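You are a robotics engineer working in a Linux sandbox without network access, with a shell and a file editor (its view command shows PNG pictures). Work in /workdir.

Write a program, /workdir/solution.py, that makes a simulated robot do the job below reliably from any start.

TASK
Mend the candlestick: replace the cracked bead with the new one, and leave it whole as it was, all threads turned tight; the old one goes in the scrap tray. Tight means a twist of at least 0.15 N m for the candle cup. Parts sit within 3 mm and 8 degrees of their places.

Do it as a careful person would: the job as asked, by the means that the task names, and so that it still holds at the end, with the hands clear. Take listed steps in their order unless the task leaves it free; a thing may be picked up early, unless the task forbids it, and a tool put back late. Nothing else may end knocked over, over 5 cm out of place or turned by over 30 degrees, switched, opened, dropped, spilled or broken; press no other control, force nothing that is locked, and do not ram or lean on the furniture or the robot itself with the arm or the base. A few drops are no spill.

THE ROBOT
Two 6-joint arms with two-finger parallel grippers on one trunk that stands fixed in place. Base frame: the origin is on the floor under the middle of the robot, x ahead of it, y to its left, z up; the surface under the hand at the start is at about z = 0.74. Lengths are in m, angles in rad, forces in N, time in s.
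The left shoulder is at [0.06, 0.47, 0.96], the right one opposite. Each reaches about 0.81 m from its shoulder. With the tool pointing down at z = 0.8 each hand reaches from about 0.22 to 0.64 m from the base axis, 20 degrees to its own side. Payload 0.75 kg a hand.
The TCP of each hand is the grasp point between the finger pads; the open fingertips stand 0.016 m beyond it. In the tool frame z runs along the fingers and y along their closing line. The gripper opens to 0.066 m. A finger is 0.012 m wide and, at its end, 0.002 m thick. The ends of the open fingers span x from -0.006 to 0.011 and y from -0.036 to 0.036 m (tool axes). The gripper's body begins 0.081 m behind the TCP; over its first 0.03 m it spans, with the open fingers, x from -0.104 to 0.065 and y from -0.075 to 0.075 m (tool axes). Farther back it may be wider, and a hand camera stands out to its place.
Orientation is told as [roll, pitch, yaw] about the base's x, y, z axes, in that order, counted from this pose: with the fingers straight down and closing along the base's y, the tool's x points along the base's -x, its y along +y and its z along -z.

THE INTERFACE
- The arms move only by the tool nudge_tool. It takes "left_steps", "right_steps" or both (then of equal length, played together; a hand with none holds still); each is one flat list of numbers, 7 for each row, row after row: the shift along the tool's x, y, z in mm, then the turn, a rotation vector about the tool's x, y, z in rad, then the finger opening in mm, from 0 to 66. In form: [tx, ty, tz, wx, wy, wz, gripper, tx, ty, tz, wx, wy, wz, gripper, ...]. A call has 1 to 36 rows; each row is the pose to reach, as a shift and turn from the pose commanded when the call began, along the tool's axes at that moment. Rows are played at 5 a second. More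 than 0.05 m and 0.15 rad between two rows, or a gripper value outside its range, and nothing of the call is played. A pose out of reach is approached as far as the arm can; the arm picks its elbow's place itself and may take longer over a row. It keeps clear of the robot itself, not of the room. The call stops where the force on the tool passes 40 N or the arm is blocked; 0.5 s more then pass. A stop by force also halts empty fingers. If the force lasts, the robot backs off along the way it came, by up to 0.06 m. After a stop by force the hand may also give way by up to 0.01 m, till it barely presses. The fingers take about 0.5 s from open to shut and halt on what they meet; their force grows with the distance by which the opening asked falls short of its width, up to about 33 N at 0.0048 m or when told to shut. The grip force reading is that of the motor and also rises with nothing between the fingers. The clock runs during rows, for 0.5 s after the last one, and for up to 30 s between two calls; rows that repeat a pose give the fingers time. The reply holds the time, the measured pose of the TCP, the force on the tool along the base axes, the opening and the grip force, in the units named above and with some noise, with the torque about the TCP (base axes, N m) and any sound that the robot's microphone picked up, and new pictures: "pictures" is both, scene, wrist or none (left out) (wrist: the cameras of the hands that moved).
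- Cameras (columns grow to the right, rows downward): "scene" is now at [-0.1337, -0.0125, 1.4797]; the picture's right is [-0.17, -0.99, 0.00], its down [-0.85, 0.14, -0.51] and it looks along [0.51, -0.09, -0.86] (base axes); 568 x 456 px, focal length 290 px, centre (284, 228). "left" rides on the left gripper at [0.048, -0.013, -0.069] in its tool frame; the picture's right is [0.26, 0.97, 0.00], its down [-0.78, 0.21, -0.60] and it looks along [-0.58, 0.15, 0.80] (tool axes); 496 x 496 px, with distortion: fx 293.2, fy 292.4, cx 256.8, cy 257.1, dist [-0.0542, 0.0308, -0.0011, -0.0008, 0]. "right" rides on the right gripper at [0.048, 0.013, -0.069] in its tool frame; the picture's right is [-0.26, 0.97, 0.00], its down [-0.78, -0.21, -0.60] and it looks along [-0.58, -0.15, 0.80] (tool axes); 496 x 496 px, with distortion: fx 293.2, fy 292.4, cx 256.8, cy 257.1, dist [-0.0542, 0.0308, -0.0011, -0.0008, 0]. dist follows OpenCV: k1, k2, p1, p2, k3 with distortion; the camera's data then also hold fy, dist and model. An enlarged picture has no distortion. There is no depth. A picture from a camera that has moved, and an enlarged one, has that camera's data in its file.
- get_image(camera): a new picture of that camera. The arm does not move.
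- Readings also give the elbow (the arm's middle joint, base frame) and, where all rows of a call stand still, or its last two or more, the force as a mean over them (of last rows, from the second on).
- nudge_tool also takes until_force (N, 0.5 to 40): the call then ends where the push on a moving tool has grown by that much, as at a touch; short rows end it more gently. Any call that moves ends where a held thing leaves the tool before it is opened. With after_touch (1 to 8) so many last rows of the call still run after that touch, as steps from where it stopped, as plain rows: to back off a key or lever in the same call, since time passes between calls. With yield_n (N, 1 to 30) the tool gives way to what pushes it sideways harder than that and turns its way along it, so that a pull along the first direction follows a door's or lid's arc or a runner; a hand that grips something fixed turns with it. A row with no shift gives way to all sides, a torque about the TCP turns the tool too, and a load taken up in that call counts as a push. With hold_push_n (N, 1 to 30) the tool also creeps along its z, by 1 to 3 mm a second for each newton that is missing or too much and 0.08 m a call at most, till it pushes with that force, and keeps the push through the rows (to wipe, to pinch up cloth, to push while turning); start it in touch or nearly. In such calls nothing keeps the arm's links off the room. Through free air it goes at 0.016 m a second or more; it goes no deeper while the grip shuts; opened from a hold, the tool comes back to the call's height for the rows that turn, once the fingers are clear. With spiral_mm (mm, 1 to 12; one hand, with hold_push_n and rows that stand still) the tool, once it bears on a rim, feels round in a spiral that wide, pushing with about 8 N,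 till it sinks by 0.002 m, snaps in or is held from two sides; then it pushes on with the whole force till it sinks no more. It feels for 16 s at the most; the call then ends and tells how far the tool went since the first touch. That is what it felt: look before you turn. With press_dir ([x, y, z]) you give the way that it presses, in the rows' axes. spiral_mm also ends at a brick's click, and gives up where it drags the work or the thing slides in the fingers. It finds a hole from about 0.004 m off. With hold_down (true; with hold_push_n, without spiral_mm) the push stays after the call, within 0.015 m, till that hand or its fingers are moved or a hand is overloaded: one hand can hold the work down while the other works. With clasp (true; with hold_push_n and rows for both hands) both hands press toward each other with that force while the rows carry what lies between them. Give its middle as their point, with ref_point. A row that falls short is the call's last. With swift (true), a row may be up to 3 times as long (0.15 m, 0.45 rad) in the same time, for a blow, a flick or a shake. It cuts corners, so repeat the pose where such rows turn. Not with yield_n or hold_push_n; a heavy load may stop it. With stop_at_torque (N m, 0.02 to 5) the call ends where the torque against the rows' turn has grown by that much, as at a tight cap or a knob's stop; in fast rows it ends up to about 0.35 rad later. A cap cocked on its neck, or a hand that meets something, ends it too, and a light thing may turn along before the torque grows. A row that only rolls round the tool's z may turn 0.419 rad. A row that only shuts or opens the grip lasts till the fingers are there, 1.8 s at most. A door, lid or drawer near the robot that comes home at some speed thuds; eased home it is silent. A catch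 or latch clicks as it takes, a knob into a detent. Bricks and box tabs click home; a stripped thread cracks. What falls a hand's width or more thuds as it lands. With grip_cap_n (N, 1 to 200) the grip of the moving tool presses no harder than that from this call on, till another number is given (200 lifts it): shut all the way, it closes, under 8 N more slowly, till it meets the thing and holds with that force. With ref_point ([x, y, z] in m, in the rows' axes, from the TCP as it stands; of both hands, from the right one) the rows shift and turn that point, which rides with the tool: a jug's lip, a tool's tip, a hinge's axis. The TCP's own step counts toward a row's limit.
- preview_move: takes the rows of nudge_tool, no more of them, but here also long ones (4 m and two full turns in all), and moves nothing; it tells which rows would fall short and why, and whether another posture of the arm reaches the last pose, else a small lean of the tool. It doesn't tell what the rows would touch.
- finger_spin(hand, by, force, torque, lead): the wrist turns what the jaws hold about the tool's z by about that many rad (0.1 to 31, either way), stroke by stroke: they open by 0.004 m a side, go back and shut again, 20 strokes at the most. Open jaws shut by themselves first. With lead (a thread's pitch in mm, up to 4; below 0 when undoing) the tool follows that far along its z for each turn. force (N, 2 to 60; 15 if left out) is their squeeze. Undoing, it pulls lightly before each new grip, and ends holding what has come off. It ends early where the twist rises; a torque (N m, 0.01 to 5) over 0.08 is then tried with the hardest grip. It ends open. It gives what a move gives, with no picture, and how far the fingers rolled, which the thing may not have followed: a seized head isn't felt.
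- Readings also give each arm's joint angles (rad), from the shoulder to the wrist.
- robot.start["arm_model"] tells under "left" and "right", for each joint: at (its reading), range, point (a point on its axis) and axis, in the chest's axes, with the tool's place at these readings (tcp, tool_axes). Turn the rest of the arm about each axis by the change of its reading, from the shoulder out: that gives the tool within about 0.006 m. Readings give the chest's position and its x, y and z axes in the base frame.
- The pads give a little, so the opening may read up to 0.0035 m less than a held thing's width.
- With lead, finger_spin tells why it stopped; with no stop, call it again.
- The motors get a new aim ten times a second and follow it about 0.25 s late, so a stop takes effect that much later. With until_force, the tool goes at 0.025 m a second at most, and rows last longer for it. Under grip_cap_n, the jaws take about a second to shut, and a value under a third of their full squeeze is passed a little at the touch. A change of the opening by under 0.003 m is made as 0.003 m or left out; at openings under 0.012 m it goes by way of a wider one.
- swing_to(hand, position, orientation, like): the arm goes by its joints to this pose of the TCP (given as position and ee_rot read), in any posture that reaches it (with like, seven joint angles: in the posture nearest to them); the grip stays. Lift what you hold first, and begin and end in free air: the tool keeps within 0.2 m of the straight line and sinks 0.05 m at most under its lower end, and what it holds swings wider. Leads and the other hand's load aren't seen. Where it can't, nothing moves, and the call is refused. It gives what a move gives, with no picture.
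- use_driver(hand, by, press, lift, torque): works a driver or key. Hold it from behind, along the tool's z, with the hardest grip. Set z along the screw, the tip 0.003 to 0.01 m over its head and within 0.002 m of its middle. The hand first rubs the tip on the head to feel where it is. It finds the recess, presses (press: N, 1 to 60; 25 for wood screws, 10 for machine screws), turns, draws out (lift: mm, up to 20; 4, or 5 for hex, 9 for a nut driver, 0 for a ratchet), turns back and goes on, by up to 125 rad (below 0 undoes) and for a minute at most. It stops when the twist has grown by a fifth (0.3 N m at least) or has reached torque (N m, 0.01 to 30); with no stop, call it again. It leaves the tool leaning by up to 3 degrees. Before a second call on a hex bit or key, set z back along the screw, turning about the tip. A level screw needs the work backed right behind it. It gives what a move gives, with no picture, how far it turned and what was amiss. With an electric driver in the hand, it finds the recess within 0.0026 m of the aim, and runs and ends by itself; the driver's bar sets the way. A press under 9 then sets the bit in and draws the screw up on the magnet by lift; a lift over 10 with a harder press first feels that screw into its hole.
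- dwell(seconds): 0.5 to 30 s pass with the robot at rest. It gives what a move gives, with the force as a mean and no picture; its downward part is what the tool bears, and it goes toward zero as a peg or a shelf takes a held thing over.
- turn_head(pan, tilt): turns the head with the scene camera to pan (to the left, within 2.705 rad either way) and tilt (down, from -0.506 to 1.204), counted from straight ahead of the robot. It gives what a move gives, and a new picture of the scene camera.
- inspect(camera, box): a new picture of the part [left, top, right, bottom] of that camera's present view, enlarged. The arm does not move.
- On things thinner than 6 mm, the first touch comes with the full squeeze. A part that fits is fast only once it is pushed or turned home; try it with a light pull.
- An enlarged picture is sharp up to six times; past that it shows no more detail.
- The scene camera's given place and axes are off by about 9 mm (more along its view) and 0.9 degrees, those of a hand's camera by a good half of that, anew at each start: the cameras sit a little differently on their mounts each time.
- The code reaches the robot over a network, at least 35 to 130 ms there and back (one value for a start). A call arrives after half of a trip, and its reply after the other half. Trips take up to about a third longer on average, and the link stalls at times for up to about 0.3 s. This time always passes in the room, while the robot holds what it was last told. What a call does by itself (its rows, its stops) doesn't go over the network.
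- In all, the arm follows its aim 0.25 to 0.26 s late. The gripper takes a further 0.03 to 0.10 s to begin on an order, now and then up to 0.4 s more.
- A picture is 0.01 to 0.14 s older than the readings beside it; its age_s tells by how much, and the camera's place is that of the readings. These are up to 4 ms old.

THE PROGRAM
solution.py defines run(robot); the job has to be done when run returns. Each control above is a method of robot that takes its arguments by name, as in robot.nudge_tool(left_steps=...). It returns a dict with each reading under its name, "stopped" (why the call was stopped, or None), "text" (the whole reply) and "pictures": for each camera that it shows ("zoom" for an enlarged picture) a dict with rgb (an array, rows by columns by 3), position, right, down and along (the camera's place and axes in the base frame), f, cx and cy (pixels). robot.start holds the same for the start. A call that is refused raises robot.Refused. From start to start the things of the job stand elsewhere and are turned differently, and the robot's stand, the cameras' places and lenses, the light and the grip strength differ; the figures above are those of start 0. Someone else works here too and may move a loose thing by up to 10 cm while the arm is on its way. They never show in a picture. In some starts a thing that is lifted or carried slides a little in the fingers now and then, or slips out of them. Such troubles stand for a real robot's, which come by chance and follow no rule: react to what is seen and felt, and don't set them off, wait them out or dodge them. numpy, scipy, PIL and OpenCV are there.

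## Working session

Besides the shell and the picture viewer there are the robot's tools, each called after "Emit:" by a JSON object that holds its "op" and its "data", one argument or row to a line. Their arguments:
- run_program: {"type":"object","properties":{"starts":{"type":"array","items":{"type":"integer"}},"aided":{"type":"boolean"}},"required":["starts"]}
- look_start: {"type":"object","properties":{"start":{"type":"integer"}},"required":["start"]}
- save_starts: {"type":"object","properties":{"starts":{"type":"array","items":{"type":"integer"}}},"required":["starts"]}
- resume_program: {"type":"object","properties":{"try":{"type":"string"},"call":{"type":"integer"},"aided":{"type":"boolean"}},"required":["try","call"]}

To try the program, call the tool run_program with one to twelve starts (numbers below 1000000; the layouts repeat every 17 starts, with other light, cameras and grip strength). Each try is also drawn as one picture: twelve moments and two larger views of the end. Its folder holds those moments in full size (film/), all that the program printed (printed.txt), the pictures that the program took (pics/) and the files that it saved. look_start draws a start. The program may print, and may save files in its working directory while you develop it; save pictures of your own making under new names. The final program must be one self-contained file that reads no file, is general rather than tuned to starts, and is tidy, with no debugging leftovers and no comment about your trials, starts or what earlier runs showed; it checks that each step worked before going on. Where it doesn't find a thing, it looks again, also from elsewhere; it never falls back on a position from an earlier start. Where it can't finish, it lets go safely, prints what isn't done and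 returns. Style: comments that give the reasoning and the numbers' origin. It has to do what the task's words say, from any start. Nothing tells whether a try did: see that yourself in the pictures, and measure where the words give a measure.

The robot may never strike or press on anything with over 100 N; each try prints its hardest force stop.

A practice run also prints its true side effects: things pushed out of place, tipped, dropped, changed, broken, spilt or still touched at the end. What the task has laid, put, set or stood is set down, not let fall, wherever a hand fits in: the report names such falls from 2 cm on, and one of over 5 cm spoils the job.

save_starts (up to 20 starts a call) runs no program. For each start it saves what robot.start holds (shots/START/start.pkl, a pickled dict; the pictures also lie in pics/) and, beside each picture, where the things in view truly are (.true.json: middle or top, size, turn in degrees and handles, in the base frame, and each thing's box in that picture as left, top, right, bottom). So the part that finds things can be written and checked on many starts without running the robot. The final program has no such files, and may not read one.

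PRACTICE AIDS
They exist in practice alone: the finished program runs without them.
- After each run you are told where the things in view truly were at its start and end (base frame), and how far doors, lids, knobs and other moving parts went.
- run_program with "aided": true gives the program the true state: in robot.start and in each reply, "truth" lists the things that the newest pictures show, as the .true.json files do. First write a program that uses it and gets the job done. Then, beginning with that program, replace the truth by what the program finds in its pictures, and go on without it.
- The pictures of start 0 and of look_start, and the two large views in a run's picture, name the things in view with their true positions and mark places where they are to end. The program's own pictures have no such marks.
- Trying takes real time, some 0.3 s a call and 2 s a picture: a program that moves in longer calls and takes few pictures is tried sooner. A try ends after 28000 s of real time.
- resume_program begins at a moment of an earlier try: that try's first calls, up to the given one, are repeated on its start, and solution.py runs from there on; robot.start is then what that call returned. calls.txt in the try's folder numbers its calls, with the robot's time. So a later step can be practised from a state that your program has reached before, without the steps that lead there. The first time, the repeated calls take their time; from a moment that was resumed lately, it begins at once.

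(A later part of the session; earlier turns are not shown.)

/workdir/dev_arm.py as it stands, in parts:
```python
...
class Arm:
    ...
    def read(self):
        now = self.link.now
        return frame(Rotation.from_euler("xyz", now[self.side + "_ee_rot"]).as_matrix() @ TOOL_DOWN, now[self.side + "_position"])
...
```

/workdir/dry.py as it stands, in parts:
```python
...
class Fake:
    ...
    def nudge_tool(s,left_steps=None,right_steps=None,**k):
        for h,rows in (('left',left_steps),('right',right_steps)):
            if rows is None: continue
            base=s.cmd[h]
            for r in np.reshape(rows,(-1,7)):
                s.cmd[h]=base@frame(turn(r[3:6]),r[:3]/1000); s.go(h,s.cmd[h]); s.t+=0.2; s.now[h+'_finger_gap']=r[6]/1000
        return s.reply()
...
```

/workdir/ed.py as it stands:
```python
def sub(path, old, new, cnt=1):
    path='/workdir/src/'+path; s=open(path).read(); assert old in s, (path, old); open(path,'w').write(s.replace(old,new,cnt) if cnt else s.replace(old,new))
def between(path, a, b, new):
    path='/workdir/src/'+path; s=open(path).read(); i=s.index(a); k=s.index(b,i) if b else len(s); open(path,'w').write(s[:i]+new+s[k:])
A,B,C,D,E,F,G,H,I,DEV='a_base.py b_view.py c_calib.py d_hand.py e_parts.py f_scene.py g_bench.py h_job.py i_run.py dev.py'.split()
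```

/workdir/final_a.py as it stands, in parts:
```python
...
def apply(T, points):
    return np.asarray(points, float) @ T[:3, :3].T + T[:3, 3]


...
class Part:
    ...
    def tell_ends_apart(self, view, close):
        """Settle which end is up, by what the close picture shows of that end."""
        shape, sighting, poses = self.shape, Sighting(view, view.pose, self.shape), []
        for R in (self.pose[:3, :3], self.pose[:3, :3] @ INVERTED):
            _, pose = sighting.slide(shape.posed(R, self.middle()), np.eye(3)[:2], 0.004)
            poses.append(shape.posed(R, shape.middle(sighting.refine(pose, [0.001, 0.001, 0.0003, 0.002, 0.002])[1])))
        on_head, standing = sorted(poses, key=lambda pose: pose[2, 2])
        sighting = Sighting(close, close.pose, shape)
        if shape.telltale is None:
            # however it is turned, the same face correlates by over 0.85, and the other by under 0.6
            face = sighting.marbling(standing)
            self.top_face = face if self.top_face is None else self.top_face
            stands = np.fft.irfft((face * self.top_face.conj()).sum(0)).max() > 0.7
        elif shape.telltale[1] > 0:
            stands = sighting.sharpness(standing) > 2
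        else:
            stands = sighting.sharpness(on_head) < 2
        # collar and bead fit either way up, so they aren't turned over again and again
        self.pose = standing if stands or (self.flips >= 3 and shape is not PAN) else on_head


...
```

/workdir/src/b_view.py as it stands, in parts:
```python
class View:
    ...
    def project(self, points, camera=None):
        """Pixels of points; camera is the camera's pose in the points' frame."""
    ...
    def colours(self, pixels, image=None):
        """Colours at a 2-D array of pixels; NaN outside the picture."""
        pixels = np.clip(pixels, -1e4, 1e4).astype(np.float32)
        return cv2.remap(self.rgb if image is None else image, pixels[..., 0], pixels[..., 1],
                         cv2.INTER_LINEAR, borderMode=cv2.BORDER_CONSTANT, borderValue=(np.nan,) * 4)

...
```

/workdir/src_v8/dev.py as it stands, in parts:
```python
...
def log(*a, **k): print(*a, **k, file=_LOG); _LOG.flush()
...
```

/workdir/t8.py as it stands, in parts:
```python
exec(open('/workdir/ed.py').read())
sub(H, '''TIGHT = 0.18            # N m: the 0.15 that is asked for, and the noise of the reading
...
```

```bash
cd /workdir && cat src/e_parts.py; cat src/dev.py
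```

```text
TONES = np.array([[1 / 3, 1, 0.5], [1 / 3, -1, 0.5], [1 / 3, 0, -1]], np.float32)   # lightness, redness, yellowness


def tones(rgb):
    """Tones on a log scale, so that colours and edges count alike in light and shade."""
    return np.log(rgb + 12) @ TONES


class Shape:
    """A turned part: its profile (radius and height in mm, round the section) and what shows of it."""
    AROUND = 48

    def __init__(self, profile, creases, weights, fits_colour, telltale=None):
        self.corners = np.array(profile, float) / 1000
        self.creases = [profile.index(corner) for corner in creases]
        self.weights = np.array(weights, np.float32)        # of the three tones, for its edges
        self.fits_colour = fits_colour
        self.telltale = telltale        # radius and height (mm) of a sharp edge that only one end has
        self.radius, self.height = self.corners.max(0)
        self.flat = self.height < self.radius
        self.rims = np.vstack([circle(radius, z, 16)[0] for radius, z in self.corners])
        self.sides = np.roll(self.corners, -1, 0) - self.corners
        self.facing = self.sides[:, ::-1] * [1, -1] / np.linalg.norm(self.sides, axis=1)[:, None]
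        self.section = np.zeros((int(self.height * 5000) + 3, int(self.radius * 5000) + 3), np.uint8)
        cv2.fillPoly(self.section, [np.round(self.corners * 5000).astype(np.int32) + [0, 1]], 1)

    def rule(self, profile):
        # on a linear scale, where blur leaves an edge in its place
        light = profile[:, profile.shape[1] // 2].mean(-1)[:, None] + 12
        return np.linalg.norm(rise(profile @ TONES * self.weights), axis=-1) / light, True, 0.08

    def posed(self, R, middle):
        return frame(R, middle - self.height / 2 * R[:, 2])

    def resting(self, R, point):
        """Its pose in this attitude on a floor, with its middle over this point of it."""
        return self.posed(R, point + self.below(tilt(R)) * UP)

    def middle(self, T):
        return apply(T, self.height / 2 * UP)

    def below(self, angle):
        """How far it reaches below its middle when its axis is tilted by this angle."""
        return ((self.corners - [0, self.height / 2]) @ [np.sin(angle), -np.cos(angle)]).max()

    def holds(self, points):
        """Which of these points lie in the material."""
        rows = np.clip(np.round(points[..., 2] * 5000) + 1, 0, self.section.shape[0] - 1).astype(int)
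        columns = np.minimum(np.round(np.hypot(points[..., 0], points[..., 1]) * 5000), self.section.shape[1] - 1)
        return self.section[rows, columns.astype(int)] > 0

    def in_sight(self, points, normals, eye):
        rays = (eye - points) / np.linalg.norm(eye - points, axis=1)[:, None]
        steps = np.arange(0.0008, 2 * self.radius + self.height, 0.0008)[:, None, None]
        return ~self.holds(points + 0.0004 * normals + steps * rays).any(0)

    def outline(self, eye):
        """Silhouette and creases as seen from the eye: points, tangents and outward directions."""
        parts = []
        _, _, out = circle(1.0, 0.0, self.AROUND)
        front = np.outer(self.facing[:, 0], out @ eye) + \
            (self.facing[:, 1] * eye[2] - (self.facing * self.corners).sum(1))[:, None] > 0
        for k, (radius, z) in enumerate(self.corners):
            convex = self.sides[k - 1] @ self.facing[k] > 0
            shows = (front[k - 1] | front[k]) if k in self.creases else (front[k - 1] != front[k]) & convex
            if radius > 0:
                points, tangents, _ = circle(radius, z, self.AROUND)
                normal = unit(self.facing[k - 1] + self.facing[k])
                shows = shows & (np.arange(self.AROUND) % (1 if radius > 0.006 else 2) == 0)
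                parts.append([column[shows] for column in (points, tangents, normal[0] * out + normal[1] * UP)])
        # a cone's silhouette is a pair of straight lines, where its surface runs along the line of sight
        for corner, side, (outward, upward) in zip(self.corners, self.sides, self.facing):
            cosine = (outward * corner[0] + upward * (corner[1] - eye[2])) / (outward * np.hypot(*eye[:2]) + 1e-12)
            if outward > 0 and abs(cosine) < 1:
                sight = unit(eye - corner[1] * UP)
                count = int(np.ceil(np.linalg.norm(side) * np.hypot(*sight[:2]) / 0.002))
                places = corner + np.outer((np.arange(count) + 0.5) / count, side)
                for angle in np.arctan2(eye[1], eye[0]) + np.arccos(cosine) * np.array([-1, 1]):
                    axes = np.array([[np.cos(angle), np.sin(angle), 0.0], UP])
                    parts.append([places @ axes, np.tile(unit(side) @ axes, (count, 1)),
                                  np.tile([outward, upward] @ axes, (count, 1))])
        points, tangents, normals = joined(parts)
        keep = self.in_sight(points, normals, eye)
        return points[keep], tangents[keep], normals[keep]

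    def surface(self, eye):
        """Points of the surface that face the eye."""
        _, _, out = circle(1.0, 0.0, 16)
        middles = self.corners + self.sides / 2
        points = (middles[:, :1, None] * out + middles[:, 1:, None] * UP).reshape(-1, 3)
        normals = (self.facing[:, :1, None] * out + self.facing[:, 1:, None] * UP).reshape(-1, 3)
        keep = (((eye - points) * normals).sum(1) > 0.3 * np.linalg.norm(eye)) & self.in_sight(points, normals, eye)
        return points[keep]


def is_silver(light, red, yellow):
    """Grey to within 0.03, unlike the board (redness -0.085), and lighter than the fingers."""
    return (red > -0.04) & (red < 0.13) & (np.abs(yellow) < 0.16) & (light > 4.1)


def is_gilt(light, red, yellow):
    return (yellow > 0.35) & (red > 0) & (red < 0.7 * yellow)


def is_green(light, red, yellow):
    return red < -0.35


# Profiles as measured in enlarged pictures from the side and from both ends. Holes are drawn blind,
# since their far ends make no clear edge. The foot comes with its stem, lower collar and rod.
CUP = Shape([(3, 0), (9, 0), (9, 8.2), (13.5, 12.5), (13.5, 34), (15, 37), (15, 38), (11, 38), (11, 18.5),
             (0, 18.5), (0, 12), (3, 12)], [(3, 0), (9, 0), (9, 8.2), (13.5, 12.5), (15, 38), (11, 38)],
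            (1, 2, 2), is_silver)
PAN = Shape([(3.6, 0), (11.8, 0), (24, 2), (28, 4.5), (28, 11), (26.8, 11), (26.3, 5), (13, 3), (12, 4), (4.5, 4),
             (3.6, 3.2), (3.6, 1), (0, 1), (0, 0.5), (3.6, 0.5)], [(3.6, 0), (11.8, 0), (12, 4), (4.5, 4)],
            (1, 2, 2), is_silver, (26.7, 11))
COLLAR = Shape([(3.6, 0.8), (4.5, 0), (8.5, 0), (13.1, 2), (13.1, 7), (8.5, 9), (4.5, 9), (3.6, 8.2), (3.6, 5), (0, 5),
                (0, 4), (3.6, 4)], [(3.6, 0.8), (3.6, 8.2)], (0.4, 2, 2), is_gilt, (9, 0))
BEAD = Shape([(3.6, 0.8), (4.5, 0), (11.5, 0), (13.2, 1.2), (14.2, 3), (15.1, 5.5), (15.8, 9.5), (16, 13), (15.8, 16.5),
              (15.1, 20.5), (14.2, 23), (13.2, 24.8), (11.5, 26), (4.5, 26), (3.6, 25.2), (3.6, 14), (0, 14), (0, 12),
              (3.6, 12)], [(3.6, 0.8), (3.6, 25.2)], (0.4, 2, 1), is_green)
FOOT = Shape([(0, 0), (42, 0), (42, 3), (38.1, 6), (19, 13), (13, 21), (13, 24), (11.5, 24), (11.5, 54), (13.1, 56),
              (13.1, 61), (8.5, 63), (3, 63), (3, 112), (2.1, 113), (0, 113)], [(38.1, 6)], (1, 2, 2), is_silver)


REAL = 1.05     # the merit of a fit is 1.2 or more where the part is there, and under 1 by chance


class Sighting:
    """Seeks one shape in one picture. Poses are in the frame in which the camera's pose is given."""

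    def __init__(self, view, camera, shape):
        self.view, self.camera, self.shape = view, camera, shape
        smooth = cv2.GaussianBlur(tones(view.rgb), (0, 0), 1.0)
        self.coloured = np.float32(shape.fits_colour(*np.moveaxis(smooth, -1, 0)))
        # for each pixel, how clearly an edge runs there and which way, as twice its normal's angle
        gy, gx = np.gradient(smooth * shape.weights, axis=(0, 1))
        xx, yy, xy = (gx * gx).sum(-1), (gy * gy).sum(-1), (gx * gy).sum(-1)
        self.field = cv2.GaussianBlur(np.dstack([xx - yy, 2 * xy]) / (xx + yy + 0.03 ** 2)[..., None], (0, 0), 1.0)

    def pixel_size(self, point):
        return np.linalg.norm(point - self.camera[:3, 3]) / self.view.focal[0]

    def slide(self, T, axes, half):
        """The pose within half of T along these two axes that fits best, after the score of its edges (1 at most)."""
        camera = inverse(T) @ self.camera
        outline = self.shape.outline(camera[:3, 3])
        _, normals = self.view.normals(camera, *outline)
        wanted = np.c_[normals[:, 0] ** 2 - normals[:, 1] ** 2, 2 * normals[:, 0] * normals[:, 1]]
        steps = np.linspace(-half, half, int(np.ceil(half / self.pixel_size(T[:3, 3]))) + 1)
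        shifts = np.stack(np.meshgrid(steps, steps), -1).reshape(-1, 2) @ axes
        pixels = self.view.project(apply(T, outline[0]) + shifts[:, None], self.camera)
        scores = (np.nan_to_num(self.view.colours(pixels, self.field)) * wanted).sum(-1).mean(1)
        # gleams and shadows make edges too, so the colour just inside the outline has a say
        inside = 0.85 * pixels + 0.15 * pixels.mean(1, keepdims=True)
        best = np.argmax(scores + 0.7 * np.nan_to_num(self.view.colours(inside, self.coloured)).mean(1))
        return scores[best], shifted(T, shifts[best])

    def refine(self, T, spread):
        """The pose fitted to the edges, after its merit: its score plus the share of the outline that met an edge.

        spread is how far it may be off: along its own three axes, and tilted about its x and y.
        """
        def pose(x):
            return self.shape.posed(T[:3, :3] @ turn([x[3], x[4], 0.0]), self.shape.middle(T) + T[:3, :3] @ x[:3])

        # a long reach finds a tilt, a short one keeps to the right one of two close edges
        fits = [fit_edges(self.view, self.shape.outline, lambda x: inverse(pose(x)) @ self.camera, np.zeros(5),
                          np.diag(spread) ** 2, reaches, self.shape.rule) for reaches in ((3, 3, 3), (7, 4, 3))]
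        x, _, met = max(fits, key=lambda fit: fit[2].mean())
        return self.merit(pose(x), met.mean()), pose(x)

    def merit(self, T, met):
        surface = apply(T, self.shape.surface(apply(inverse(T), self.camera[:3, 3])))
        return self.slide(T, np.eye(3)[:2], 0.0)[0] + met if self.colour_share(surface) > 0.2 else 0.0

    def colour_share(self, points):
        """The share of these points at which the shape's colour shows."""
        return np.nan_to_num(self.view.colours(self.view.project(points, self.camera)[None], self.coloured)).mean()

    def stands_out(self, T):
        """The share of its area that has its colour, less that share in an equal area around it."""
        middle = self.view.project(self.shape.middle(T), self.camera)
        hull = cv2.convexHull(np.float32(self.view.project(apply(T, self.shape.rims), self.camera) - middle))
        inner, outer = (cv2.fillConvexPoly(np.zeros_like(self.coloured), np.int32(middle + scale * hull), 1)
                        for scale in (1, np.sqrt(2)))
        return ((2 * inner - outer) * self.coloured).sum() / (cv2.contourArea(hull) + 1)

    def sharpness(self, T):
        """How many times sharper the shading breaks at the telltale edge than just inside it."""
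        radius, z = np.array(self.shape.telltale) / 1000
        offsets = np.arange(-60, 21) * 0.00005
        points = apply(T, (radius + offsets)[:, None] * circle(1.0, 0.0, 240)[0][:, None] + z * UP)
        pixels = self.view.project(points, self.camera)
        arcs = np.log(self.view.colours(pixels).mean(-1) + 12).reshape(24, 10, -1).mean(1)
        # a narrow difference less a third of one that is thrice as wide: zero on any even slope
        breaks = np.abs(ahead(arcs, 3) - ahead(arcs, -3) - (ahead(arcs, 9) - ahead(arcs, -9)) / 3)
        at, inside = (breaks[:, first:first + 22].max(1) for first in (49, 15))
        # the part has to go on 0.7 mm beyond the break, or else that is just its silhouette
        goes_on = self.view.colours(pixels, self.coloured)[:, 74].reshape(24, 10).mean(1) > 0.5
        return np.nanmedian(at * goes_on) / (np.nanmedian(inside) + 0.005)

    def marbling(self, T):
        """The pattern on the flat top of a bead at this pose, as a spectrum round each of six rings."""
        rings = np.array([circle(radius, self.shape.height, 72)[0] for radius in np.linspace(0.0055, 0.0105, 6)])
        light = np.log(self.view.colours(self.view.project(apply(T, rings), self.camera))[..., 1] + 12)
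        light = np.nan_to_num(light - light.mean(1, keepdims=True))
        return np.fft.rfft(light / (np.linalg.norm(light) + 1e-9))

# ---------------- development only ----------------
import pickle, sys, base64, zlib, time, traceback
np.set_printoptions(precision=4, suppress=True, linewidth=170)
_LOG = open('log.txt', 'w')
def log(*a, **k): print(*a, **k, file=_LOG); _LOG.flush()
T0 = time.time(); SHOTS = []; CALLS = [0]; JOB = [None]; DEPTH = [0]; STACK = []
def mm(v): return np.round(np.asarray(v) * 1000, 1)
def keep(tag, view, hand=None, **more):
    d = dict(view.__dict__); d['rgb'] = cv2.imencode('.png', view.rgb.clip(0, 255).astype(np.uint8))[1]
    SHOTS.append(dict(tag=tag, view=d, tool=None if hand is None else hand.pose(), gap=None if hand is None else hand.gap(), **more))
    return view
def dump(**more): pickle.dump((SHOTS, more), open('d.pkl', 'wb'))
def truth(r):
    T = {}
    for t in r.get('truth') or []:
        n = t['name']
        if n == 'gilt collar' and 'centre' in t:
            n = 'lower collar' if abs(t['centre'][2] - 0.8105) < 0.002 else 'upper collar'
        T.setdefault(n, t)
    return T
ORIGIN = [None]
def truth_line(r):
    T = truth(r); s = ''
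    if ORIGIN[0] is None and 'candlestick foot' in T: ORIGIN[0] = np.array(T['candlestick foot']['centre']) * [1, 1, 0] + [0, 0, .752]
    for n in ('candlestick foot', 'candle cup', 'drip pan', 'upper collar', 'cracked bead', 'new bead'):
        t = T.get(n)
        if t and 'centre' in t and ORIGIN[0] is not None:
            s += f" | {n.split()[0] if 'bead' in n else n.split()[-1]} {mm(np.array(t['centre']) - ORIGIN[0])} y{t.get('yaw')} t{t.get('tilt')}"
    return s
_call = Link.call
def _counted(self, control, **a):
    CALLS[0] += 1
    r = _call(self, control, **a)
    ex = [l for l in r['text'].split('\n') if l and not l.startswith(('t:', 'left_', 'right_', 'chest', 'head pan', 'truth')) and 'joints allow' not in l and 'picture' not in l.lower()[:40] and 'camera' not in l.lower()[:40]]
    if r.get('stopped') or any('sound' in l.lower() or 'heard' in l.lower() or 'thud' in l.lower() for l in ex):
        log('   ' * DEPTH[0], '!! call', CALLS[0], control, r.get('stopped'), ex)
    if r.get('truth'): self.truth = r
    return r
Link.call = _counted
def rel(p):
    b = JOB[0].bench
    return mm(apply(inverse(b.board), p)) if b.board is not None else mm(p)
def brief(a):
    if isinstance(a, Part): return a.name
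    if isinstance(a, Hand): return a.side
    if isinstance(a, View): return 'view'
    if isinstance(a, np.ndarray) and a.shape == (4, 4):
        return f"T{rel(a[:3, 3])}z{np.round(a[:3, 2], 2)}" if a[2, 3] > 0.5 else f"H{mm(a[:3, 3])}z{np.round(a[:3, 2], 2)}"
    if isinstance(a, np.ndarray): return str(mm(a))
    if isinstance(a, (tuple, list)): return '(' + ', '.join(brief(x) for x in a) + ')'
    if isinstance(a, float): return f'{a:.4g}'
    return getattr(a, '__name__', None) or str(a)
def traced(cls, name, after=None, quiet=False):
    f = getattr(cls, name)
    @functools.wraps(f)
    def g(self, *a, **k):
        pad = '   ' * DEPTH[0]; t0 = time.process_time(); STACK.append(name)
        if not quiet: log(pad, f"> {name} {brief(a)} #{CALLS[0]} t={JOB[0].link.now['t']} r={time.time() - T0:.0f}")
        DEPTH[0] += 1
        try:
            r = f(self, *a, **k)
        except Exception as e:
            log(pad, f"< {name} RAISED {type(e).__name__}: {e}")
            raise
        finally:
            DEPTH[0] -= 1; STACK.pop()
        s = after(self, r, *a, **k) if after else (brief(r) if r is not None else '')
        cpu = time.process_time() - t0
        if s or (quiet and cpu > 2): log(pad, f"< {name} {s}" + (f" cpu {cpu:.1f}" if quiet and cpu > 1 else ''))
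        return r
    setattr(cls, name, g)
def _look(h, view, board):
    j = JOB[0]
    keep('/'.join(STACK), view, h, held=h.held if h.part else None, part=h.part.name if h.part else None, foot=j.bench.foot, board=j.bench.board, side=h.side,
         parts={p.name: (p.place, p.pose) for p in j.bench.parts}, truth=getattr(h.link, 'truth', {}).get('truth'))
    return f"shot {len(SHOTS) - 1} board {view.sees_board} fingers {h.fingers_seen} tcp {rel(h.pose()[:3, 3])} gap {h.gap()}" + truth_line(getattr(h.link, 'truth', {}))
def _force(h): return f"F {h.value('contact_force')} gap {h.gap()} gf {h.value('grasp_force')}"
def _move(h, r, *goals, **k):
    a, u, an = h.miss(goals[-1])
    return f"{h.side[0]} #{CALLS[0]} to {rel(goals[-1][:3, 3])} miss {a * 1000:.1f} {u * 1000:.1f} {an:.3f} " + _force(h) + (f" tq {-np.dot(h.value('wrist_torque'), h.reading()[:3, 2]):.2f}" if 'undo_cup' in STACK else '')
def _mid(p): return f"{p.name} {p.place} mid {rel(p.middle())}"
def instrument():
    for n in ('survey', 'calibrate', 'search', 'bring', 'recover', 'plan', 'pick', 'put', 'let_go', 'set_down', 'thread', 'steady_foot', 'release_foot',
              'reach_round_cup', 'undo_cup', 'leave_cup', 'unscrew', 'tighten', 'give_up', 'examine', 'hand_over', 'at_foot'):
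        if hasattr(Job, n): traced(Job, n)
    traced(Job, 'plan_strokes', lambda j, r: f"lean {j.lean} sweep {j.sweep:.2f}", quiet=True)
    traced(Job, 'sight', lambda j, r, h, p, *a, **k: f"{_mid(p)} off {mm(r)} foot {rel(j.bench.foot[:3, 3])}", quiet=True)
    traced(Job, 'see_held', lambda j, r, h: f"held mid {mm(apply(h.held, h.part.shape.height / 2 * UP))} axis {np.round(h.held[:3, 2], 3)} world mid {rel(apply(h.pose() @ h.held, h.part.shape.height / 2 * UP))} merits {np.round(MERITS[-9:], 2)}", quiet=True)
    traced(Job, 'overview', lambda j, r: (keep('overview', r), 'ok')[1] if r is not None else 'none', quiet=True)
    traced(Hand, 'look', _look, quiet=True)
    traced(Hand, 'move', _move, quiet=True)
    traced(Hand, 'press', lambda h, r, *a: _force(h) + f" tcp {rel(h.pose()[:3, 3])}", quiet=True)
    traced(Hand, 'grip', lambda h, r, *a, **k: f"{a} " + _force(h), quiet=True)
    def cup_yaw(j):
        T = truth(j.link.now)
        return int((T['candle cup']['yaw'] - T['drip pan']['yaw']) % 360) if 'candle cup' in T and 'drip pan' in T else None
    TQ = []
    tq0 = Hand.torque
    def torque(h): TQ.append((tq0(h), cup_yaw(JOB[0]))); return TQ[-1][0]
    Hand.torque = torque
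    def wound(j, r, twist):
        s = f"{twist:.1f} by {r[0]:.2f} most {r[1]:.2f} cup {TQ[0][1]}->{TQ[-1][1]} n {len(TQ)} " + (' '.join(f'{100 * t:.0f}' for t, _ in TQ[-20:]) if r[1] > DRAG else '')
        TQ.clear(); return s
    traced(Job, 'wind_up', wound, quiet=True)
    traced(Bench, 'travel', lambda b, r, h, g: _move(h, r, g) + f' twist {h.twist(g):.2f} q {np.round(h.joints(), 2)}', quiet=True)
    traced(Bench, 'spot', lambda b, r, v, p, m, rad, att: f"{p.name} r {rad} n {len(att)} " + ('none' if r is None else f"mid {rel(p.shape.middle(r))} axis {np.round(r[:3, 2], 2)}") + f" merits {np.round(sorted(MERITS)[::-1][:4], 2)}" if len(att) > 1 or rad > 0.2 or (r is not None and np.linalg.norm(p.shape.middle(r) - m) > 0.004) else '', quiet=True)
    g0 = Bench.spot
    def sp(*a): MERITS.clear(); return g0(*a)
    Bench.spot = sp
    f = Sighting.merit
    def merit(self, T, met):
        r = f(self, T, met); MERITS.append(r); return r
    Sighting.merit = merit
    traced(Bench, 'see_on_rod', lambda b, r, v, p, hs: f"{p.name} {None if r is None else rel(r[:3, 3])} merits {np.round(MERITS[-len(hs):], 2)}", quiet=True)
    traced(Job, 'see_offered', lambda j, r, *a: f"{brief(r)} merits {np.round(MERITS[-3:], 2)}", quiet=True)
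    traced(Sighting, 'sharpness', lambda s, r, T: (SHOTS[-1].update(showing=T), f"{r:.2f}")[1], quiet=True)
    traced(Hand, 'enlarge', lambda h, r, v, p, half: (keep('zoom/' + '/'.join(STACK), r, h, point=p, board=JOB[0].bench.board, truth=getattr(h.link, 'truth', {}).get('truth')), f"shot {len(SHOTS) - 1}")[1], quiet=True)
MERITS = []
_init = Job.__init__
def _jinit(self, robot):
    _init(self, robot); JOB[0] = self
    if robot.start.get('truth'): self.link.truth = robot.start; truth_line(robot.start)
Job.__init__ = _jinit

class _P(pickle.Pickler):
    def persistent_id(self, o):
        if isinstance(o, Link): return 'link'
        if isinstance(o, Shape): return [k for k in ('CUP', 'PAN', 'COLLAR', 'BEAD', 'FOOT') if globals()[k] is o][0]
        if isinstance(o, type) and o.__name__ in ('Job', 'Hand', 'Bench', 'Part', 'Block', 'Chain', 'Calibration'): return o.__name__
def checkpoint(name):
    import io
    b = io.BytesIO(); _P(b).dump((JOB[0], CALLS[0], ORIGIN[0]))
    open(f'ck_{name}.txt', 'w').write(base64.b64encode(zlib.compress(b.getvalue())).decode())
    log('CHECKPOINT', name, CALLS[0])
def restore(robot, blob):
    import io
    link = Link(robot)
    class U(pickle.Unpickler):
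        def persistent_load(self, k): return link if k == 'link' else globals()[k]
    JOB[0], CALLS[0], ORIGIN[0] = U(io.BytesIO(zlib.decompress(base64.b64decode(blob)))).load()
    link.hands = [JOB[0].right, JOB[0].left]
    return JOB[0]
def with_checkpoints():
    for n in ('bring', 'at_foot', 'examine'):
        def make(n, f):
            def g(self, *a):
                checkpoint(f"{CALLS[0]}_{n}_" + (a[0].name.split()[-1] if n != 'at_foot' else a[0].__name__))
                return f(self, *a)
            return g
        setattr(Job, n, make(n, getattr(Job, n)))
_run = run
def run(robot):
    instrument(); with_checkpoints(); t0 = time.time()
    try:
        body(robot)
    except Exception:
        log(traceback.format_exc()); print(traceback.format_exc()[-700:])
    finally:
        log('END', CALLS[0], JOB[0].link.now['t'], 'real', round(time.time() - t0), 'cpu', round(time.process_time()))
        dump()
def body(robot): _run(robot)
```

```bash
cd /workdir && ls runs/043* ; ls runs | tail -3; cat an34.py; cat ev.sh rep.sh
```

```text
runs/043_start102:
calls.txt
film
film.png
pics
printed.txt
solution.py

runs/043_start1239:
calls.txt
film
film.png
pics
printed.txt
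solution.py

runs/043_start205:
calls.txt
film
film.png
pics
printed.txt
solution.py

runs/043_start412:
calls.txt
film
film.png
pics
printed.txt
solution.py

runs/043_start515:
calls.txt
film
film.png
pics
printed.txt
solution.py

runs/043_start618:
calls.txt
film
film.png
pics
printed.txt
solution.py

runs/043_start721:
calls.txt
film
film.png
pics
printed.txt
solution.py

runs/043_start928:
calls.txt
film
film.png
pics
printed.txt
solution.py
043_start618
043_start721
043_start928
import pickle,numpy as np
I=pickle.load(open('/workdir/faces.pkl','rb'))
def spec(l):
    l=np.nan_to_num(l-l.mean(1,keepdims=True)); return np.fft.rfft(l/(np.linalg.norm(l)+1e-9))
F={'logG':lambda c:np.log(c[...,1]+12),'G-R':lambda c:c[...,1]-c[...,0],'log(G-R)':lambda c:np.log(np.maximum(c[...,1]-c[...,0],0)+12),
 'lin':lambda c:np.maximum(c[...,1]**2.2-c[...,0]**2.2,0)**(1/2.2),'loglin':lambda c:np.log(np.maximum(c[...,1]**2.2-c[...,0]**2.2,0)**(1/2.2)+12)}
for k,f in F.items():
    S=[spec(f(c)) for _,_,c in I]
    C=np.array([[np.fft.irfft((a*b.conj()).sum(0)).max() for b in S] for a in S])
    same=[C[i,j] for i in range(len(I)) for j in range(i) if I[i][0]==I[j][0]]
    print(k,np.round(sorted(same),2)); print('   all',np.histogram(C[np.tril_indices(len(I),-1)],np.arange(0.2,1.01,0.05))[0])
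#!/bin/bash
# events of a run: ./ev.sh 029_start35 [from] [to]
awk -v a=${2:-0} -v b=${3:-999999} 'NR>=a && NR<=b {print NR": "$0}' /workdir/runs/$1/log.txt | grep "DROPPED\|!!\|RAISED\|> bring\|< spot.* n [0-9][0-9]\|sharpness\|> hand_over\|> examine\|> search\|give_up\|< wind_up\|> at_foot\|END" | grep -v "< \(travel\|thread\|put\|pick\|set_down\|let_go\|play\|move\|bring\) RAISED.*\(dropped on\|stopped short\|moved\|where it was\)" | sed 's/  */ /g; s/; the commanded.*//; s/merits//; s/ t=[0-9.]* r=[0-9]*//' | cut -c1-${W:-135}
#!/bin/bash
# short report of runs
for d in /workdir/runs/$1_*; do echo "== $(basename $d) $(grep END $d/log.txt)"; grep -n "!!\|RAISED\|< wind_up\|< leave_cup\|plan_strokes\|Traceback\|Error" $d/log.txt | grep -v "< \(travel\|thread\|put\|pick\|set_down\|let_go\|play\|move\) RAISED" | sed 's/  */ /g; s/; the commanded.*//' | cut -c1-130; done
```

```bash
cd /workdir && python3 - <<'EOF'
exec(open('/workdir/ed.py').read())
sub(E,'''        light = np.log(self.view.colours(self.view.project(apply(T, rings), self.camera))[..., 1] + 12)
        light = np.nan_to_num(light - light.mean(1, keepdims=True))
        return np.fft.rfft(light / (np.linalg.norm(light) + 1e-9))
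''','''        light = self.view.colours(self.view.project(apply(T, rings), self.camera)) ** GAMMA
        # a gleam adds as much red light as green, so their difference shows the stone alone
        stone = np.maximum(light[..., 1] - light[..., 0], 0) ** (1 / GAMMA)
        stone = np.nan_to_num(stone - stone.mean(1, keepdims=True))
        return np.fft.rfft(stone / (np.linalg.norm(stone) + 1e-9))
''')
sub(E,'''TONES = np.array''','''GAMMA = 2.2     # from a picture's values to amounts of light
TONES = np.array''')
sub(G,"the same face correlates by over 0.85, and the other by under 0.6","the same face correlates by over 0.75, and the other by under 0.56")
sub(G,".sum(0)).max() > 0.7",".sum(0)).max() > 0.65")
EOF
sed -n 1,60p src/b_view.py; head -5 runs/043_start928/calls.txt | cut -c1-200; wc -l runs/043_start928/calls.txt
```

```text
class View:
    """A picture with its lens and the pose that the robot gives for its camera."""

    def __init__(self, picture):
        self.rgb = np.asarray(picture["rgb"], np.float32)
        self.focal = np.array([picture["f"], picture.get("fy", picture["f"])])
        self.centre = np.array([picture["cx"], picture["cy"]]) - 0.5    # cx, cy count from the corner
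        self.dist = np.array(picture.get("dist", np.zeros(5)), float)
        u, _, v = np.linalg.svd(np.c_[picture["right"], picture["down"], picture["along"]])
        self.given = frame(u @ v, picture["position"])
        self.pose = self.given          # the best known pose in the world

    def tint(self, gains):
        """Scale red, green and blue; what was overexposed stays white."""
        self.rgb = np.float32(np.minimum(self.rgb * gains, 255 * gains.min()))

    def project(self, points, camera=None):
        """Pixels of points; camera is the camera's pose in the points' frame."""
        camera = self.pose if camera is None else camera
        p = (np.asarray(points, float) - camera[:3, 3]) @ camera[:3, :3]
        depth = np.maximum(p[..., 2], 1e-3)
        x, y = p[..., 0] / depth, p[..., 1] / depth
        r2 = np.minimum(x * x + y * y, 3.0)
        k1, k2, p1, p2, k3 = self.dist
        gain = 1 + r2 * (k1 + r2 * (k2 + r2 * k3))
        bent = np.stack([x * gain + 2 * p1 * x * y + p2 * (r2 + 2 * x * x),
                         y * gain + 2 * p2 * x * y + p1 * (r2 + 2 * y * y)], -1)
        return bent * self.focal + self.centre

    def shows(self, point, margin):
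        """Whether this point is in the picture, or within margin pixels of it."""
        pixel = self.project(point)
        return (pixel > -margin).all() and (pixel < np.array(self.rgb.shape[1::-1]) + margin).all()

    def colours(self, pixels, image=None):
        """Colours at a 2-D array of pixels; NaN outside the picture."""
        pixels = np.clip(pixels, -1e4, 1e4).astype(np.float32)
        return cv2.remap(self.rgb if image is None else image, pixels[..., 0], pixels[..., 1],
                         cv2.INTER_LINEAR, borderMode=cv2.BORDER_CONSTANT, borderValue=(np.nan,) * 4)

    def normals(self, camera, points, tangents, outwards):
        """Pixels of an outline, and its unit normals in the picture, pointing outward."""
        pixels = self.project(points, camera)
        along = self.project(points + 1e-4 * tangents, camera) - pixels
        normals = along[:, ::-1] * [1, -1] / (np.linalg.norm(along, axis=1)[:, None] + 1e-12)
        side = ((self.project(points + 1e-4 * outwards, camera) - pixels) * normals).sum(1)
        return pixels, normals * np.where(side < 0, -1, 1)[:, None]


# Edges are sought in colour profiles across the outline, sampled every half pixel from inside
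# to outside. A rule turns profiles into edge strengths: zero where the edge is of the wrong kind.
MARGIN = 10     # samples at each end of a profile that only serve the rules


def ahead(profile, samples):
    return np.roll(profile, -samples, axis=1)


1 1.8 s swing_to
2 3.0 s nudge_tool
3 4.8 s swing_to
4 6.0 s nudge_tool
5 7.3 s turn_head
401 runs/043_start928/calls.txt
```

```bash
cd /workdir && sed -n 228,400p runs/043_start928/calls.txt | cut -c1-170
```

```text
228 508.6 s nudge_tool
229 510.0 s nudge_tool
230 510.1 s get_image
231 512.9 s nudge_tool
232 516.1 s nudge_tool
233 516.2 s get_image
234 525.5 s nudge_tool
235 528.2 s nudge_tool
236 528.3 s get_image
237 535.0 s nudge_tool
238 535.1 s get_image
239 537.8 s nudge_tool
240 540.0 s nudge_tool
241 542.2 s nudge_tool
242 544.5 s nudge_tool
243 546.7 s nudge_tool
244 549.0 s nudge_tool
245 551.2 s nudge_tool
246 553.3 s nudge_tool
247 553.4 s get_image
248 555.6 s nudge_tool
249 557.7 s nudge_tool
250 559.8 s nudge_tool
251 561.9 s nudge_tool
252 563.7 s nudge_tool
253 565.5 s nudge_tool
254 567.4 s nudge_tool
255 569.2 s nudge_tool
256 569.3 s get_image
257 571.4 s nudge_tool
258 573.2 s nudge_tool
259 575.0 s nudge_tool
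260 576.9 s nudge_tool
261 578.5 s nudge_tool
262 580.1 s nudge_tool
263 581.9 s nudge_tool
264 583.5 s nudge_tool
265 583.6 s get_image
266 585.3 s nudge_tool
267 586.9 s nudge_tool
268 588.4 s nudge_tool
269 589.8 s nudge_tool
270 591.3 s nudge_tool
271 592.7 s nudge_tool
272 594.5 s nudge_tool
273 595.8 s nudge_tool
274 598.6 s nudge_tool
275 606.0 s nudge_tool
276 606.1 s get_image
277 613.0 s nudge_tool
278 613.1 s get_image
279 616.3 s nudge_tool
280 618.1 s nudge_tool
281 620.0 s nudge_tool
282 621.8 s nudge_tool
283 623.6 s nudge_tool
284 625.5 s nudge_tool
285 627.3 s nudge_tool
286 629.1 s nudge_tool
287 629.3 s get_image
288 633.4 s nudge_tool
289 634.6 s nudge_tool
290 636.8 s nudge_tool
291 639.3 s nudge_tool
292 639.5 s get_image
293 639.7 s inspect
294 644.0 s inspect
295 649.9 s nudge_tool
296 650.1 s get_image
297 652.3 s nudge_tool
298 653.9 s nudge_tool
299 655.5 s nudge_tool
300 657.2 s nudge_tool
301 658.8 s nudge_tool
302 660.5 s nudge_tool
303 662.4 s nudge_tool
304 664.1 s nudge_tool
305 666.5 s nudge_tool
306 668.3 s nudge_tool
307 670.0 s nudge_tool
308 671.6 s nudge_tool
309 673.3 s nudge_tool
310 674.9 s nudge_tool
311 676.5 s nudge_tool
312 678.2 s nudge_tool
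313 678.3 s get_image
314 680.1 s nudge_tool
315 681.5 s nudge_tool
316 682.9 s nudge_tool
317 684.4 s nudge_tool
318 685.8 s nudge_tool
319 687.2 s nudge_tool
320 688.7 s nudge_tool
321 690.2 s nudge_tool
322 692.0 s nudge_tool
323 695.0 s nudge_tool
324 695.1 s get_image
325 704.1 s nudge_tool
326 707.5 s nudge_tool
327 707.6 s get_image
328 713.6 s nudge_tool
329 713.8 s get_image
330 715.6 s nudge_tool
331 716.7 s nudge_tool
332 719.4 s nudge_tool
333 720.2 s swing_to
334 725.8 s nudge_tool
335 726.8 s nudge_tool
336 726.9 s get_image
337 728.5 s swing_to
338 730.7 s nudge_tool
339 730.8 s get_image
340 736.6 s nudge_tool
341 737.6 s nudge_tool
342 740.4 s nudge_tool
343 741.3 s swing_to
344 746.9 s nudge_tool
345 747.9 s nudge_tool
346 748.0 s get_image
347 749.5 s swing_to
348 752.0 s nudge_tool
349 752.1 s get_image
350 758.2 s nudge_tool
351 758.3 s get_image
352 759.9 s nudge_tool
353 761.0 s nudge_tool
354 763.6 s nudge_tool
355 764.5 s swing_to
356 770.0 s nudge_tool
357 771.0 s nudge_tool
358 771.2 s get_image
359 772.7 s swing_to
360 775.0 s nudge_tool
361 775.1 s get_image
362 781.1 s nudge_tool
363 781.2 s get_image
364 782.8 s nudge_tool
365 783.8 s nudge_tool
366 786.3 s nudge_tool
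367 787.2 s swing_to
368 792.8 s nudge_tool
369 793.8 s nudge_tool
370 793.9 s get_image
371 795.4 s swing_to
372 798.3 s nudge_tool
373 799.3 s nudge_tool
374 799.4 s get_image
375 801.3 s nudge_tool
376 802.3 s nudge_tool
377 802.4 s get_image
378 804.2 s nudge_tool
379 805.3 s nudge_tool
380 805.4 s get_image
381 807.1 s nudge_tool
382 808.2 s nudge_tool
383 808.3 s get_image
384 810.1 s nudge_tool
385 811.1 s nudge_tool
386 811.3 s get_image
387 813.2 s nudge_tool
388 814.2 s nudge_tool
389 814.4 s get_image
390 816.2 s nudge_tool
391 817.3 s nudge_tool
392 817.4 s get_image
393 819.2 s nudge_tool
394 820.3 s nudge_tool
395 820.4 s get_image
396 822.2 s nudge_tool
397 823.2 s nudge_tool
398 824.3 s nudge_tool
399 826.0 s nudge_tool
400 827.8 s nudge_tool
```

```bash
cd /workdir && grep -h "joints allow" -r runs/0[0-2]*/printed.txt runs/0[0-2]*/log.txt 2>/dev/null | sort | uniq -c | sort -rn | head -5 | cut -c1-400; grep -h "the commanded" -r runs/04*/log.txt runs/03*/log.txt | head -5 | cut -c1-600; cat src/a_base.py | sed -n 1,145p
```

```text
      1 right joints allow a turn about the tool's z of: [2.443, -3.491]
      1 right joints allow a turn about the tool's z of: [2.269, -3.665]
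      1 right joints allow a turn about the tool's z of: [1.396, -4.712]
      1 left joints allow a turn about the tool's z of: [3.665, -2.443]
             !! call 310 nudge_tool stopped in row 12 (right hand): the held thing left the tool; the commanded pose is now the measured one ['stopped in row 12 (right hand): the held thing left the tool; the commanded pose is now the measured one']
          < play RAISED Setback: the right arm stopped short (stopped in row 12 (right hand): the held thing left the tool; the commanded pose is now the measured one)
       < move RAISED Setback: the right arm stopped short (stopped in row 12 (right hand): the held thing left the tool; the commanded pose is now the measured one)
    < pick RAISED Setback: the right arm stopped short (stopped in row 12 (right hand): the held thing left the tool; the commanded pose is now the measured one)
                !! call 429 nudge_tool stopped in row 15 (right hand): the held thing left the tool; the commanded pose is now the measured one ['heard: thud', 'stopped in row 15 (right hand): the held thing left the tool; the commanded pose is now the measured one']
"""Mend the candlestick: its cracked bead goes into the scrap tray, and the new one takes its place.

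The parts are stacked on a rod and held by the candle cup, which screws onto the rod's tip. So the
cup is undone while the left hand steadies the foot; cup, drip pan and upper collar are parked on
the board; the beads are exchanged; and all goes back in the reverse order, the cup turned tight.

A part has to meet the rod within 2.5 mm, and the arms' readings are off by more than that. So each
picture of the repair board serves to calibrate the hand that took it, and the parts are found by
fitting their known outlines to the pictures. Each step is checked by eye or by the fingers' gap.
A part that has slipped out or been moved is sought, set upright and taken anew.

Poses are 4 x 4 matrices in the base frame. Lengths are in m and angles in rad, unless noted.
"""
import contextlib
import functools
import itertools

import cv2
import numpy as np
from scipy.linalg import block_diag
from scipy.spatial.transform import Rotation

UP = np.array([0.0, 0.0, 1.0])
TOOL_DOWN = np.diag([-1.0, 1.0, -1.0])      # tool axes at roll = pitch = yaw = 0


def unit(v):
    return np.asarray(v, float) / np.linalg.norm(v)


def turn(vector):
    """Rotation matrix of a rotation vector."""
    return cv2.Rodrigues(np.asarray(vector, float))[0]


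def turn_of(matrix):
    """Rotation vector of a rotation matrix."""
    return Rotation.from_matrix(matrix).as_rotvec()


def frame(R, p):
    T = np.eye(4)
    T[:3, :3], T[:3, 3] = R, p
    return T


def upright(point):
    return frame(np.eye(3), point)


def turned(vector):
    return frame(turn(vector), np.zeros(3))


def tilt(T):
    """The angle between a pose's z axis and the vertical."""
    return np.arccos(np.clip(T[2, 2], -1, 1))


def inverse(T):
    return frame(T[:3, :3].T, -T[:3, :3].T @ T[:3, 3])


def apply(T, points):
    return np.asarray(points, float) @ T[:3, :3].T + T[:3, 3]


def shifted(T, by):
    return frame(T[:3, :3], T[:3, 3] + by)


def wrapped(angle):
    return (angle + np.pi) % (2 * np.pi) - np.pi


def between(A, B, share, spin):
    """The pose this share of the way from A to B, on a way that turns by spin about the vertical."""
    rest = turn_of(turn(-spin * UP) @ B[:3, :3] @ A[:3, :3].T)
    return frame(turn(share * spin * UP) @ turn(share * rest) @ A[:3, :3], A[:3, 3] + share * (B[:3, 3] - A[:3, 3]))


def apart(A, B):
    """Distance and angle between two poses."""
    return np.linalg.norm(A[:3, 3] - B[:3, 3]), np.linalg.norm(turn_of(A[:3, :3] @ B[:3, :3].T))


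def tool_pose(p, yaw, lean=0.0):
    """Fingers down, leaning forward (away from the hand camera) by lean, the whole turned by yaw."""
    return frame(turn(UP * yaw) @ turn([0.0, -lean, 0.0]) @ TOOL_DOWN, p)


class Chain:
    """Forward and inverse kinematics from robot.start["arm_model"]."""

    def __init__(self, start, side):
        model = start["arm_model"][side]
        chest = frame(np.array(start["chest axes"], float).T, start["chest position"])
        self.used = [i for i, axis in enumerate(model["axis"]) if np.linalg.norm(axis) > 0.5]
        self.at = np.array(model["at"])[self.used]
        self.range = np.array(model["range"])[self.used]
        self.axes = np.array([unit(model["axis"][i]) for i in self.used]) @ chest[:3, :3].T
        self.points = apply(chest, np.array(model["point"])[self.used])
        u, _, v = np.linalg.svd(np.array(model["tool_axes"]).T)
        self.tool = chest @ frame(u @ v, model["tcp"])
        self.shoulder = self.points[1]

    def links(self, q):
        """The tool's pose, and each joint's axis and a point on it."""
        T, axes, points = np.eye(4), [], []
        for axis, point, angle in zip(self.axes, self.points, q - self.at):
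            axes.append(T[:3, :3] @ axis)
            points.append(T[:3, :3] @ point + T[:3, 3])
            R = turn(axis * angle)
            T = T @ frame(R, point - R @ point)
        return T @ self.tool, np.array(axes), np.array(points)

    def pose(self, q):
        return self.links(q)[0]

    def jacobian(self, q):
        T, axes, points = self.links(q)
        return T, np.vstack([np.cross(axes, T[:3, 3] - points).T, axes.T])

    def weight(self, q):
        """Rough torque of gravity on each joint (N m), from masses at elbow, wrist and hand."""
        T, axes, points = self.links(q)
        masses = ((2, 5.0, points[2]), (3, 6.0, points[4]), (5, 8.0, (points[4] + T[:3, 3]) / 2))
        torque = np.zeros(6)
        for joints, newtons, place in masses:
            lever = place - points[:joints]
            torque[:joints] += newtons * (axes[:joints, 1] * lever[:, 0] - axes[:joints, 0] * lever[:, 1])
        return torque

    def joints(self, T, near):
        """Joint angles for the pose T in the posture of near, or None if it is out of reach."""
        q = np.array(near, float)
        for _ in range(40):
            now, J = self.jacobian(q)
            miss = np.r_[T[:3, 3] - now[:3, 3], turn_of(T[:3, :3] @ now[:3, :3].T)]
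            if np.abs(miss).max() < 1e-6:
                return q
            step = np.linalg.solve(J.T @ J + 1e-7 * np.eye(6), J.T @ miss)
            q += step * min(1.0, 0.3 / np.abs(step).max())
            q[2] = max(q[2], 0.02)
        return None
```

```bash
cd /workdir && cat > solution.py <<'EOF'
def run(robot):
    print(robot.start["text"])
    print({k: v for k, v in robot.start.items() if k not in ("text", "pictures", "arm_model", "truth")})
    r = robot.preview_move(right_steps=[0, 0, 0, 0, 0, 0, 47])
    print(r["text"])
EOF
```

```text
(no output)
```

Emit:
{"op": "resume_program", "data": {
  "try": "043_start928",
  "call": 237,
  "aided": true
}}

```text
start 928: the program ran to its end; ended at 535 s after 1 calls; force stops 0; side effects: candle knop is still touched; picture: runs/044_start928/film.png
truly, at the start (base frame, m): silver stem middle [0.43, -0.048, 0.791], turned -90.0 degrees; gilt collar middle [0.43, -0.048, 0.81], turned -90.0 degrees; new bead middle [0.544, 0.083, 0.765], turned 160.0 degrees; drip pan middle [0.43, -0.048, 0.855], turned -90.0 degrees; candle cup middle [0.43, -0.048, 0.873], turned -90.0 degrees; cracked bead middle [0.43, -0.048, 0.828], turned -90.0 degrees; candle scrap top [0.49, -0.228, 0.756], turned -90.0 degrees; candlestick foot middle [0.43, -0.048, 0.808], turned -90.0 degrees; repair board middle [0.43, -0.048, 0.75], turned -90.0 degrees; scrap tray middle [0.49, -0.228, 0.766], turned -90.0 degrees
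truly, at the end (base frame, m): silver stem middle [0.431, -0.049, 0.791], turned -89.0 degrees; gilt collar middle [0.431, -0.05, 0.81], turned -89.0 degrees; new bead middle [0.319, 0.027, 0.89], turned -177.0 degrees; gilt collar middle [0.335, -0.115, 0.756], turned -72.0 degrees; drip pan middle [0.371, -0.259, 0.757], turned -107.0 degrees; candle cup middle [0.377, -0.171, 0.771], turned -77.0 degrees; cracked bead middle [0.489, -0.229, 0.769], turned -143.0 degrees; candle scrap top [0.49, -0.229, 0.756], turned -90.0 degrees; candlestick foot middle [0.431, -0.049, 0.808], turned -89.0 degrees; repair board middle [0.43, -0.049, 0.75], turned -90.0 degrees; scrap tray middle [0.49, -0.229, 0.766], turned -90.0 degrees
t: 535.0
left_position: [0.3348, 0.0391, 0.8978]
left_ee_rot: [1.606, 0.031, -3.109]
left_contact_force: [0.6, 0.0, -1.7]
left_wrist_torque: [0.11, -0.03, -0.01]
left_finger_gap: 0.0307
left_grasp_force: 12.3
left_joint angles: [0.712, 0.648, 0.0, 2.061, 2.279, 1.316, 1.862]
left_elbow: [0.2329, 0.3211, 1.1631]
right_position: [0.3314, -0.0344, 0.8851]
right_ee_rot: [-0.116, 1.55, -1.712]
right_contact_force: [0.4, -0.5, -0.5]
right_wrist_torque: [-0.03, -0.02, -0.01]
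right_finger_gap: 0.0467
right_grasp_force: 0.0
right_joint angles: [0.726, 0.654, 0.0, 2.054, 2.269, 1.262, 0.328]
right_elbow: [0.2319, -0.317, 1.162]
right joints allow a turn about the tool's z of: [2.618, -3.316]
chest position: [-0.0001, -0.0002, 0.9599]
chest axes: [[1.0, 0.0, 0.0], [0.0, 1.0, 0.0], [0.0, 0.0, 1.0]]
head pan, tilt: [-0.051, 0.852]
{'stopped': None, 't': 535.0, 'left_position': [0.3348, 0.0391, 0.8978], 'left_ee_rot': [1.606, 0.031, -3.109], 'left_contact_force': [0.6, 0.0, -1.7], 'left_wrist_torque': [0.11, -0.03, -0.01], 'left_finger_gap': 0.0307, 'left_grasp_force': 12.3, 'left_joint angles': [0.712, 0.648, 0.0, 2.061, 2.279, 1.316, 1.862], 'left_elbow': [0.2329, 0.3211, 1.1631], 'right_position': [0.3314, -0.0344, 0.8851], 'right_ee_rot': [-0.116, 1.55, -1.712], 'right_contact_force': [0.4, -0.5, -0.5], 'right_wrist_torque': [-0.03, -0.02, -0.01], 'right_finger_gap': 0.0467, 'right_grasp_force': 0.0, 'right_joint angles': [0.726, 0.654, 0.0, 2.054, 2.269, 1.262, 0.328], 'right_elbow': [0.2319, -0.317, 1.162], "right joints allow a turn about the tool's z of": [2.618, -3.316], 'chest position': [-0.0001, -0.0002, 0.9599], 'chest axes': [[1.0, 0.0, 0.0], [0.0, 1.0, 0.0], [0.0, 0.0, 1.0]], 'head pan, tilt': [-0.051, 0.852]}
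every row is in reach
```

```bash
cd /workdir && cat > solution.py <<'EOF'
def run(robot):
    rows = []
    for k in range(1, 9):
        rows += [0, 0, 10 * k, 0, 0, 0, 47]
    print(robot.preview_move(right_steps=rows)["text"])
    for k in range(5):
        r = robot.nudge_tool(right_steps=[0, 0, 5, 0, 0, 0, 47, 0, 0, 10, 0, 0, 0, 47, 0, 0, 10, 0, 0, 0, 47], pictures="wrist" if k in (0, 4) else "none")
        print([l for l in r["text"].split("\n") if not l.startswith(("left_", "chest", "head", "truth", "right_w", "right_el", "right_f", "right_g", "right joints"))], r["left_position"])
EOF
ls runs/043_start928/pics | sed -n '/^23[0-9]/,/^28/p' | grep png
```

```text
230_right.png
233_right.png
236_right.png
238_left.png
240_left.png
242_left.png
244_left.png
251_left.png
253_left.png
256_left.png
261_left.png
262_zoom.png
263_zoom.png
266_left.png
270_left.png
273_left.png
277_left.png
279_right.png
```

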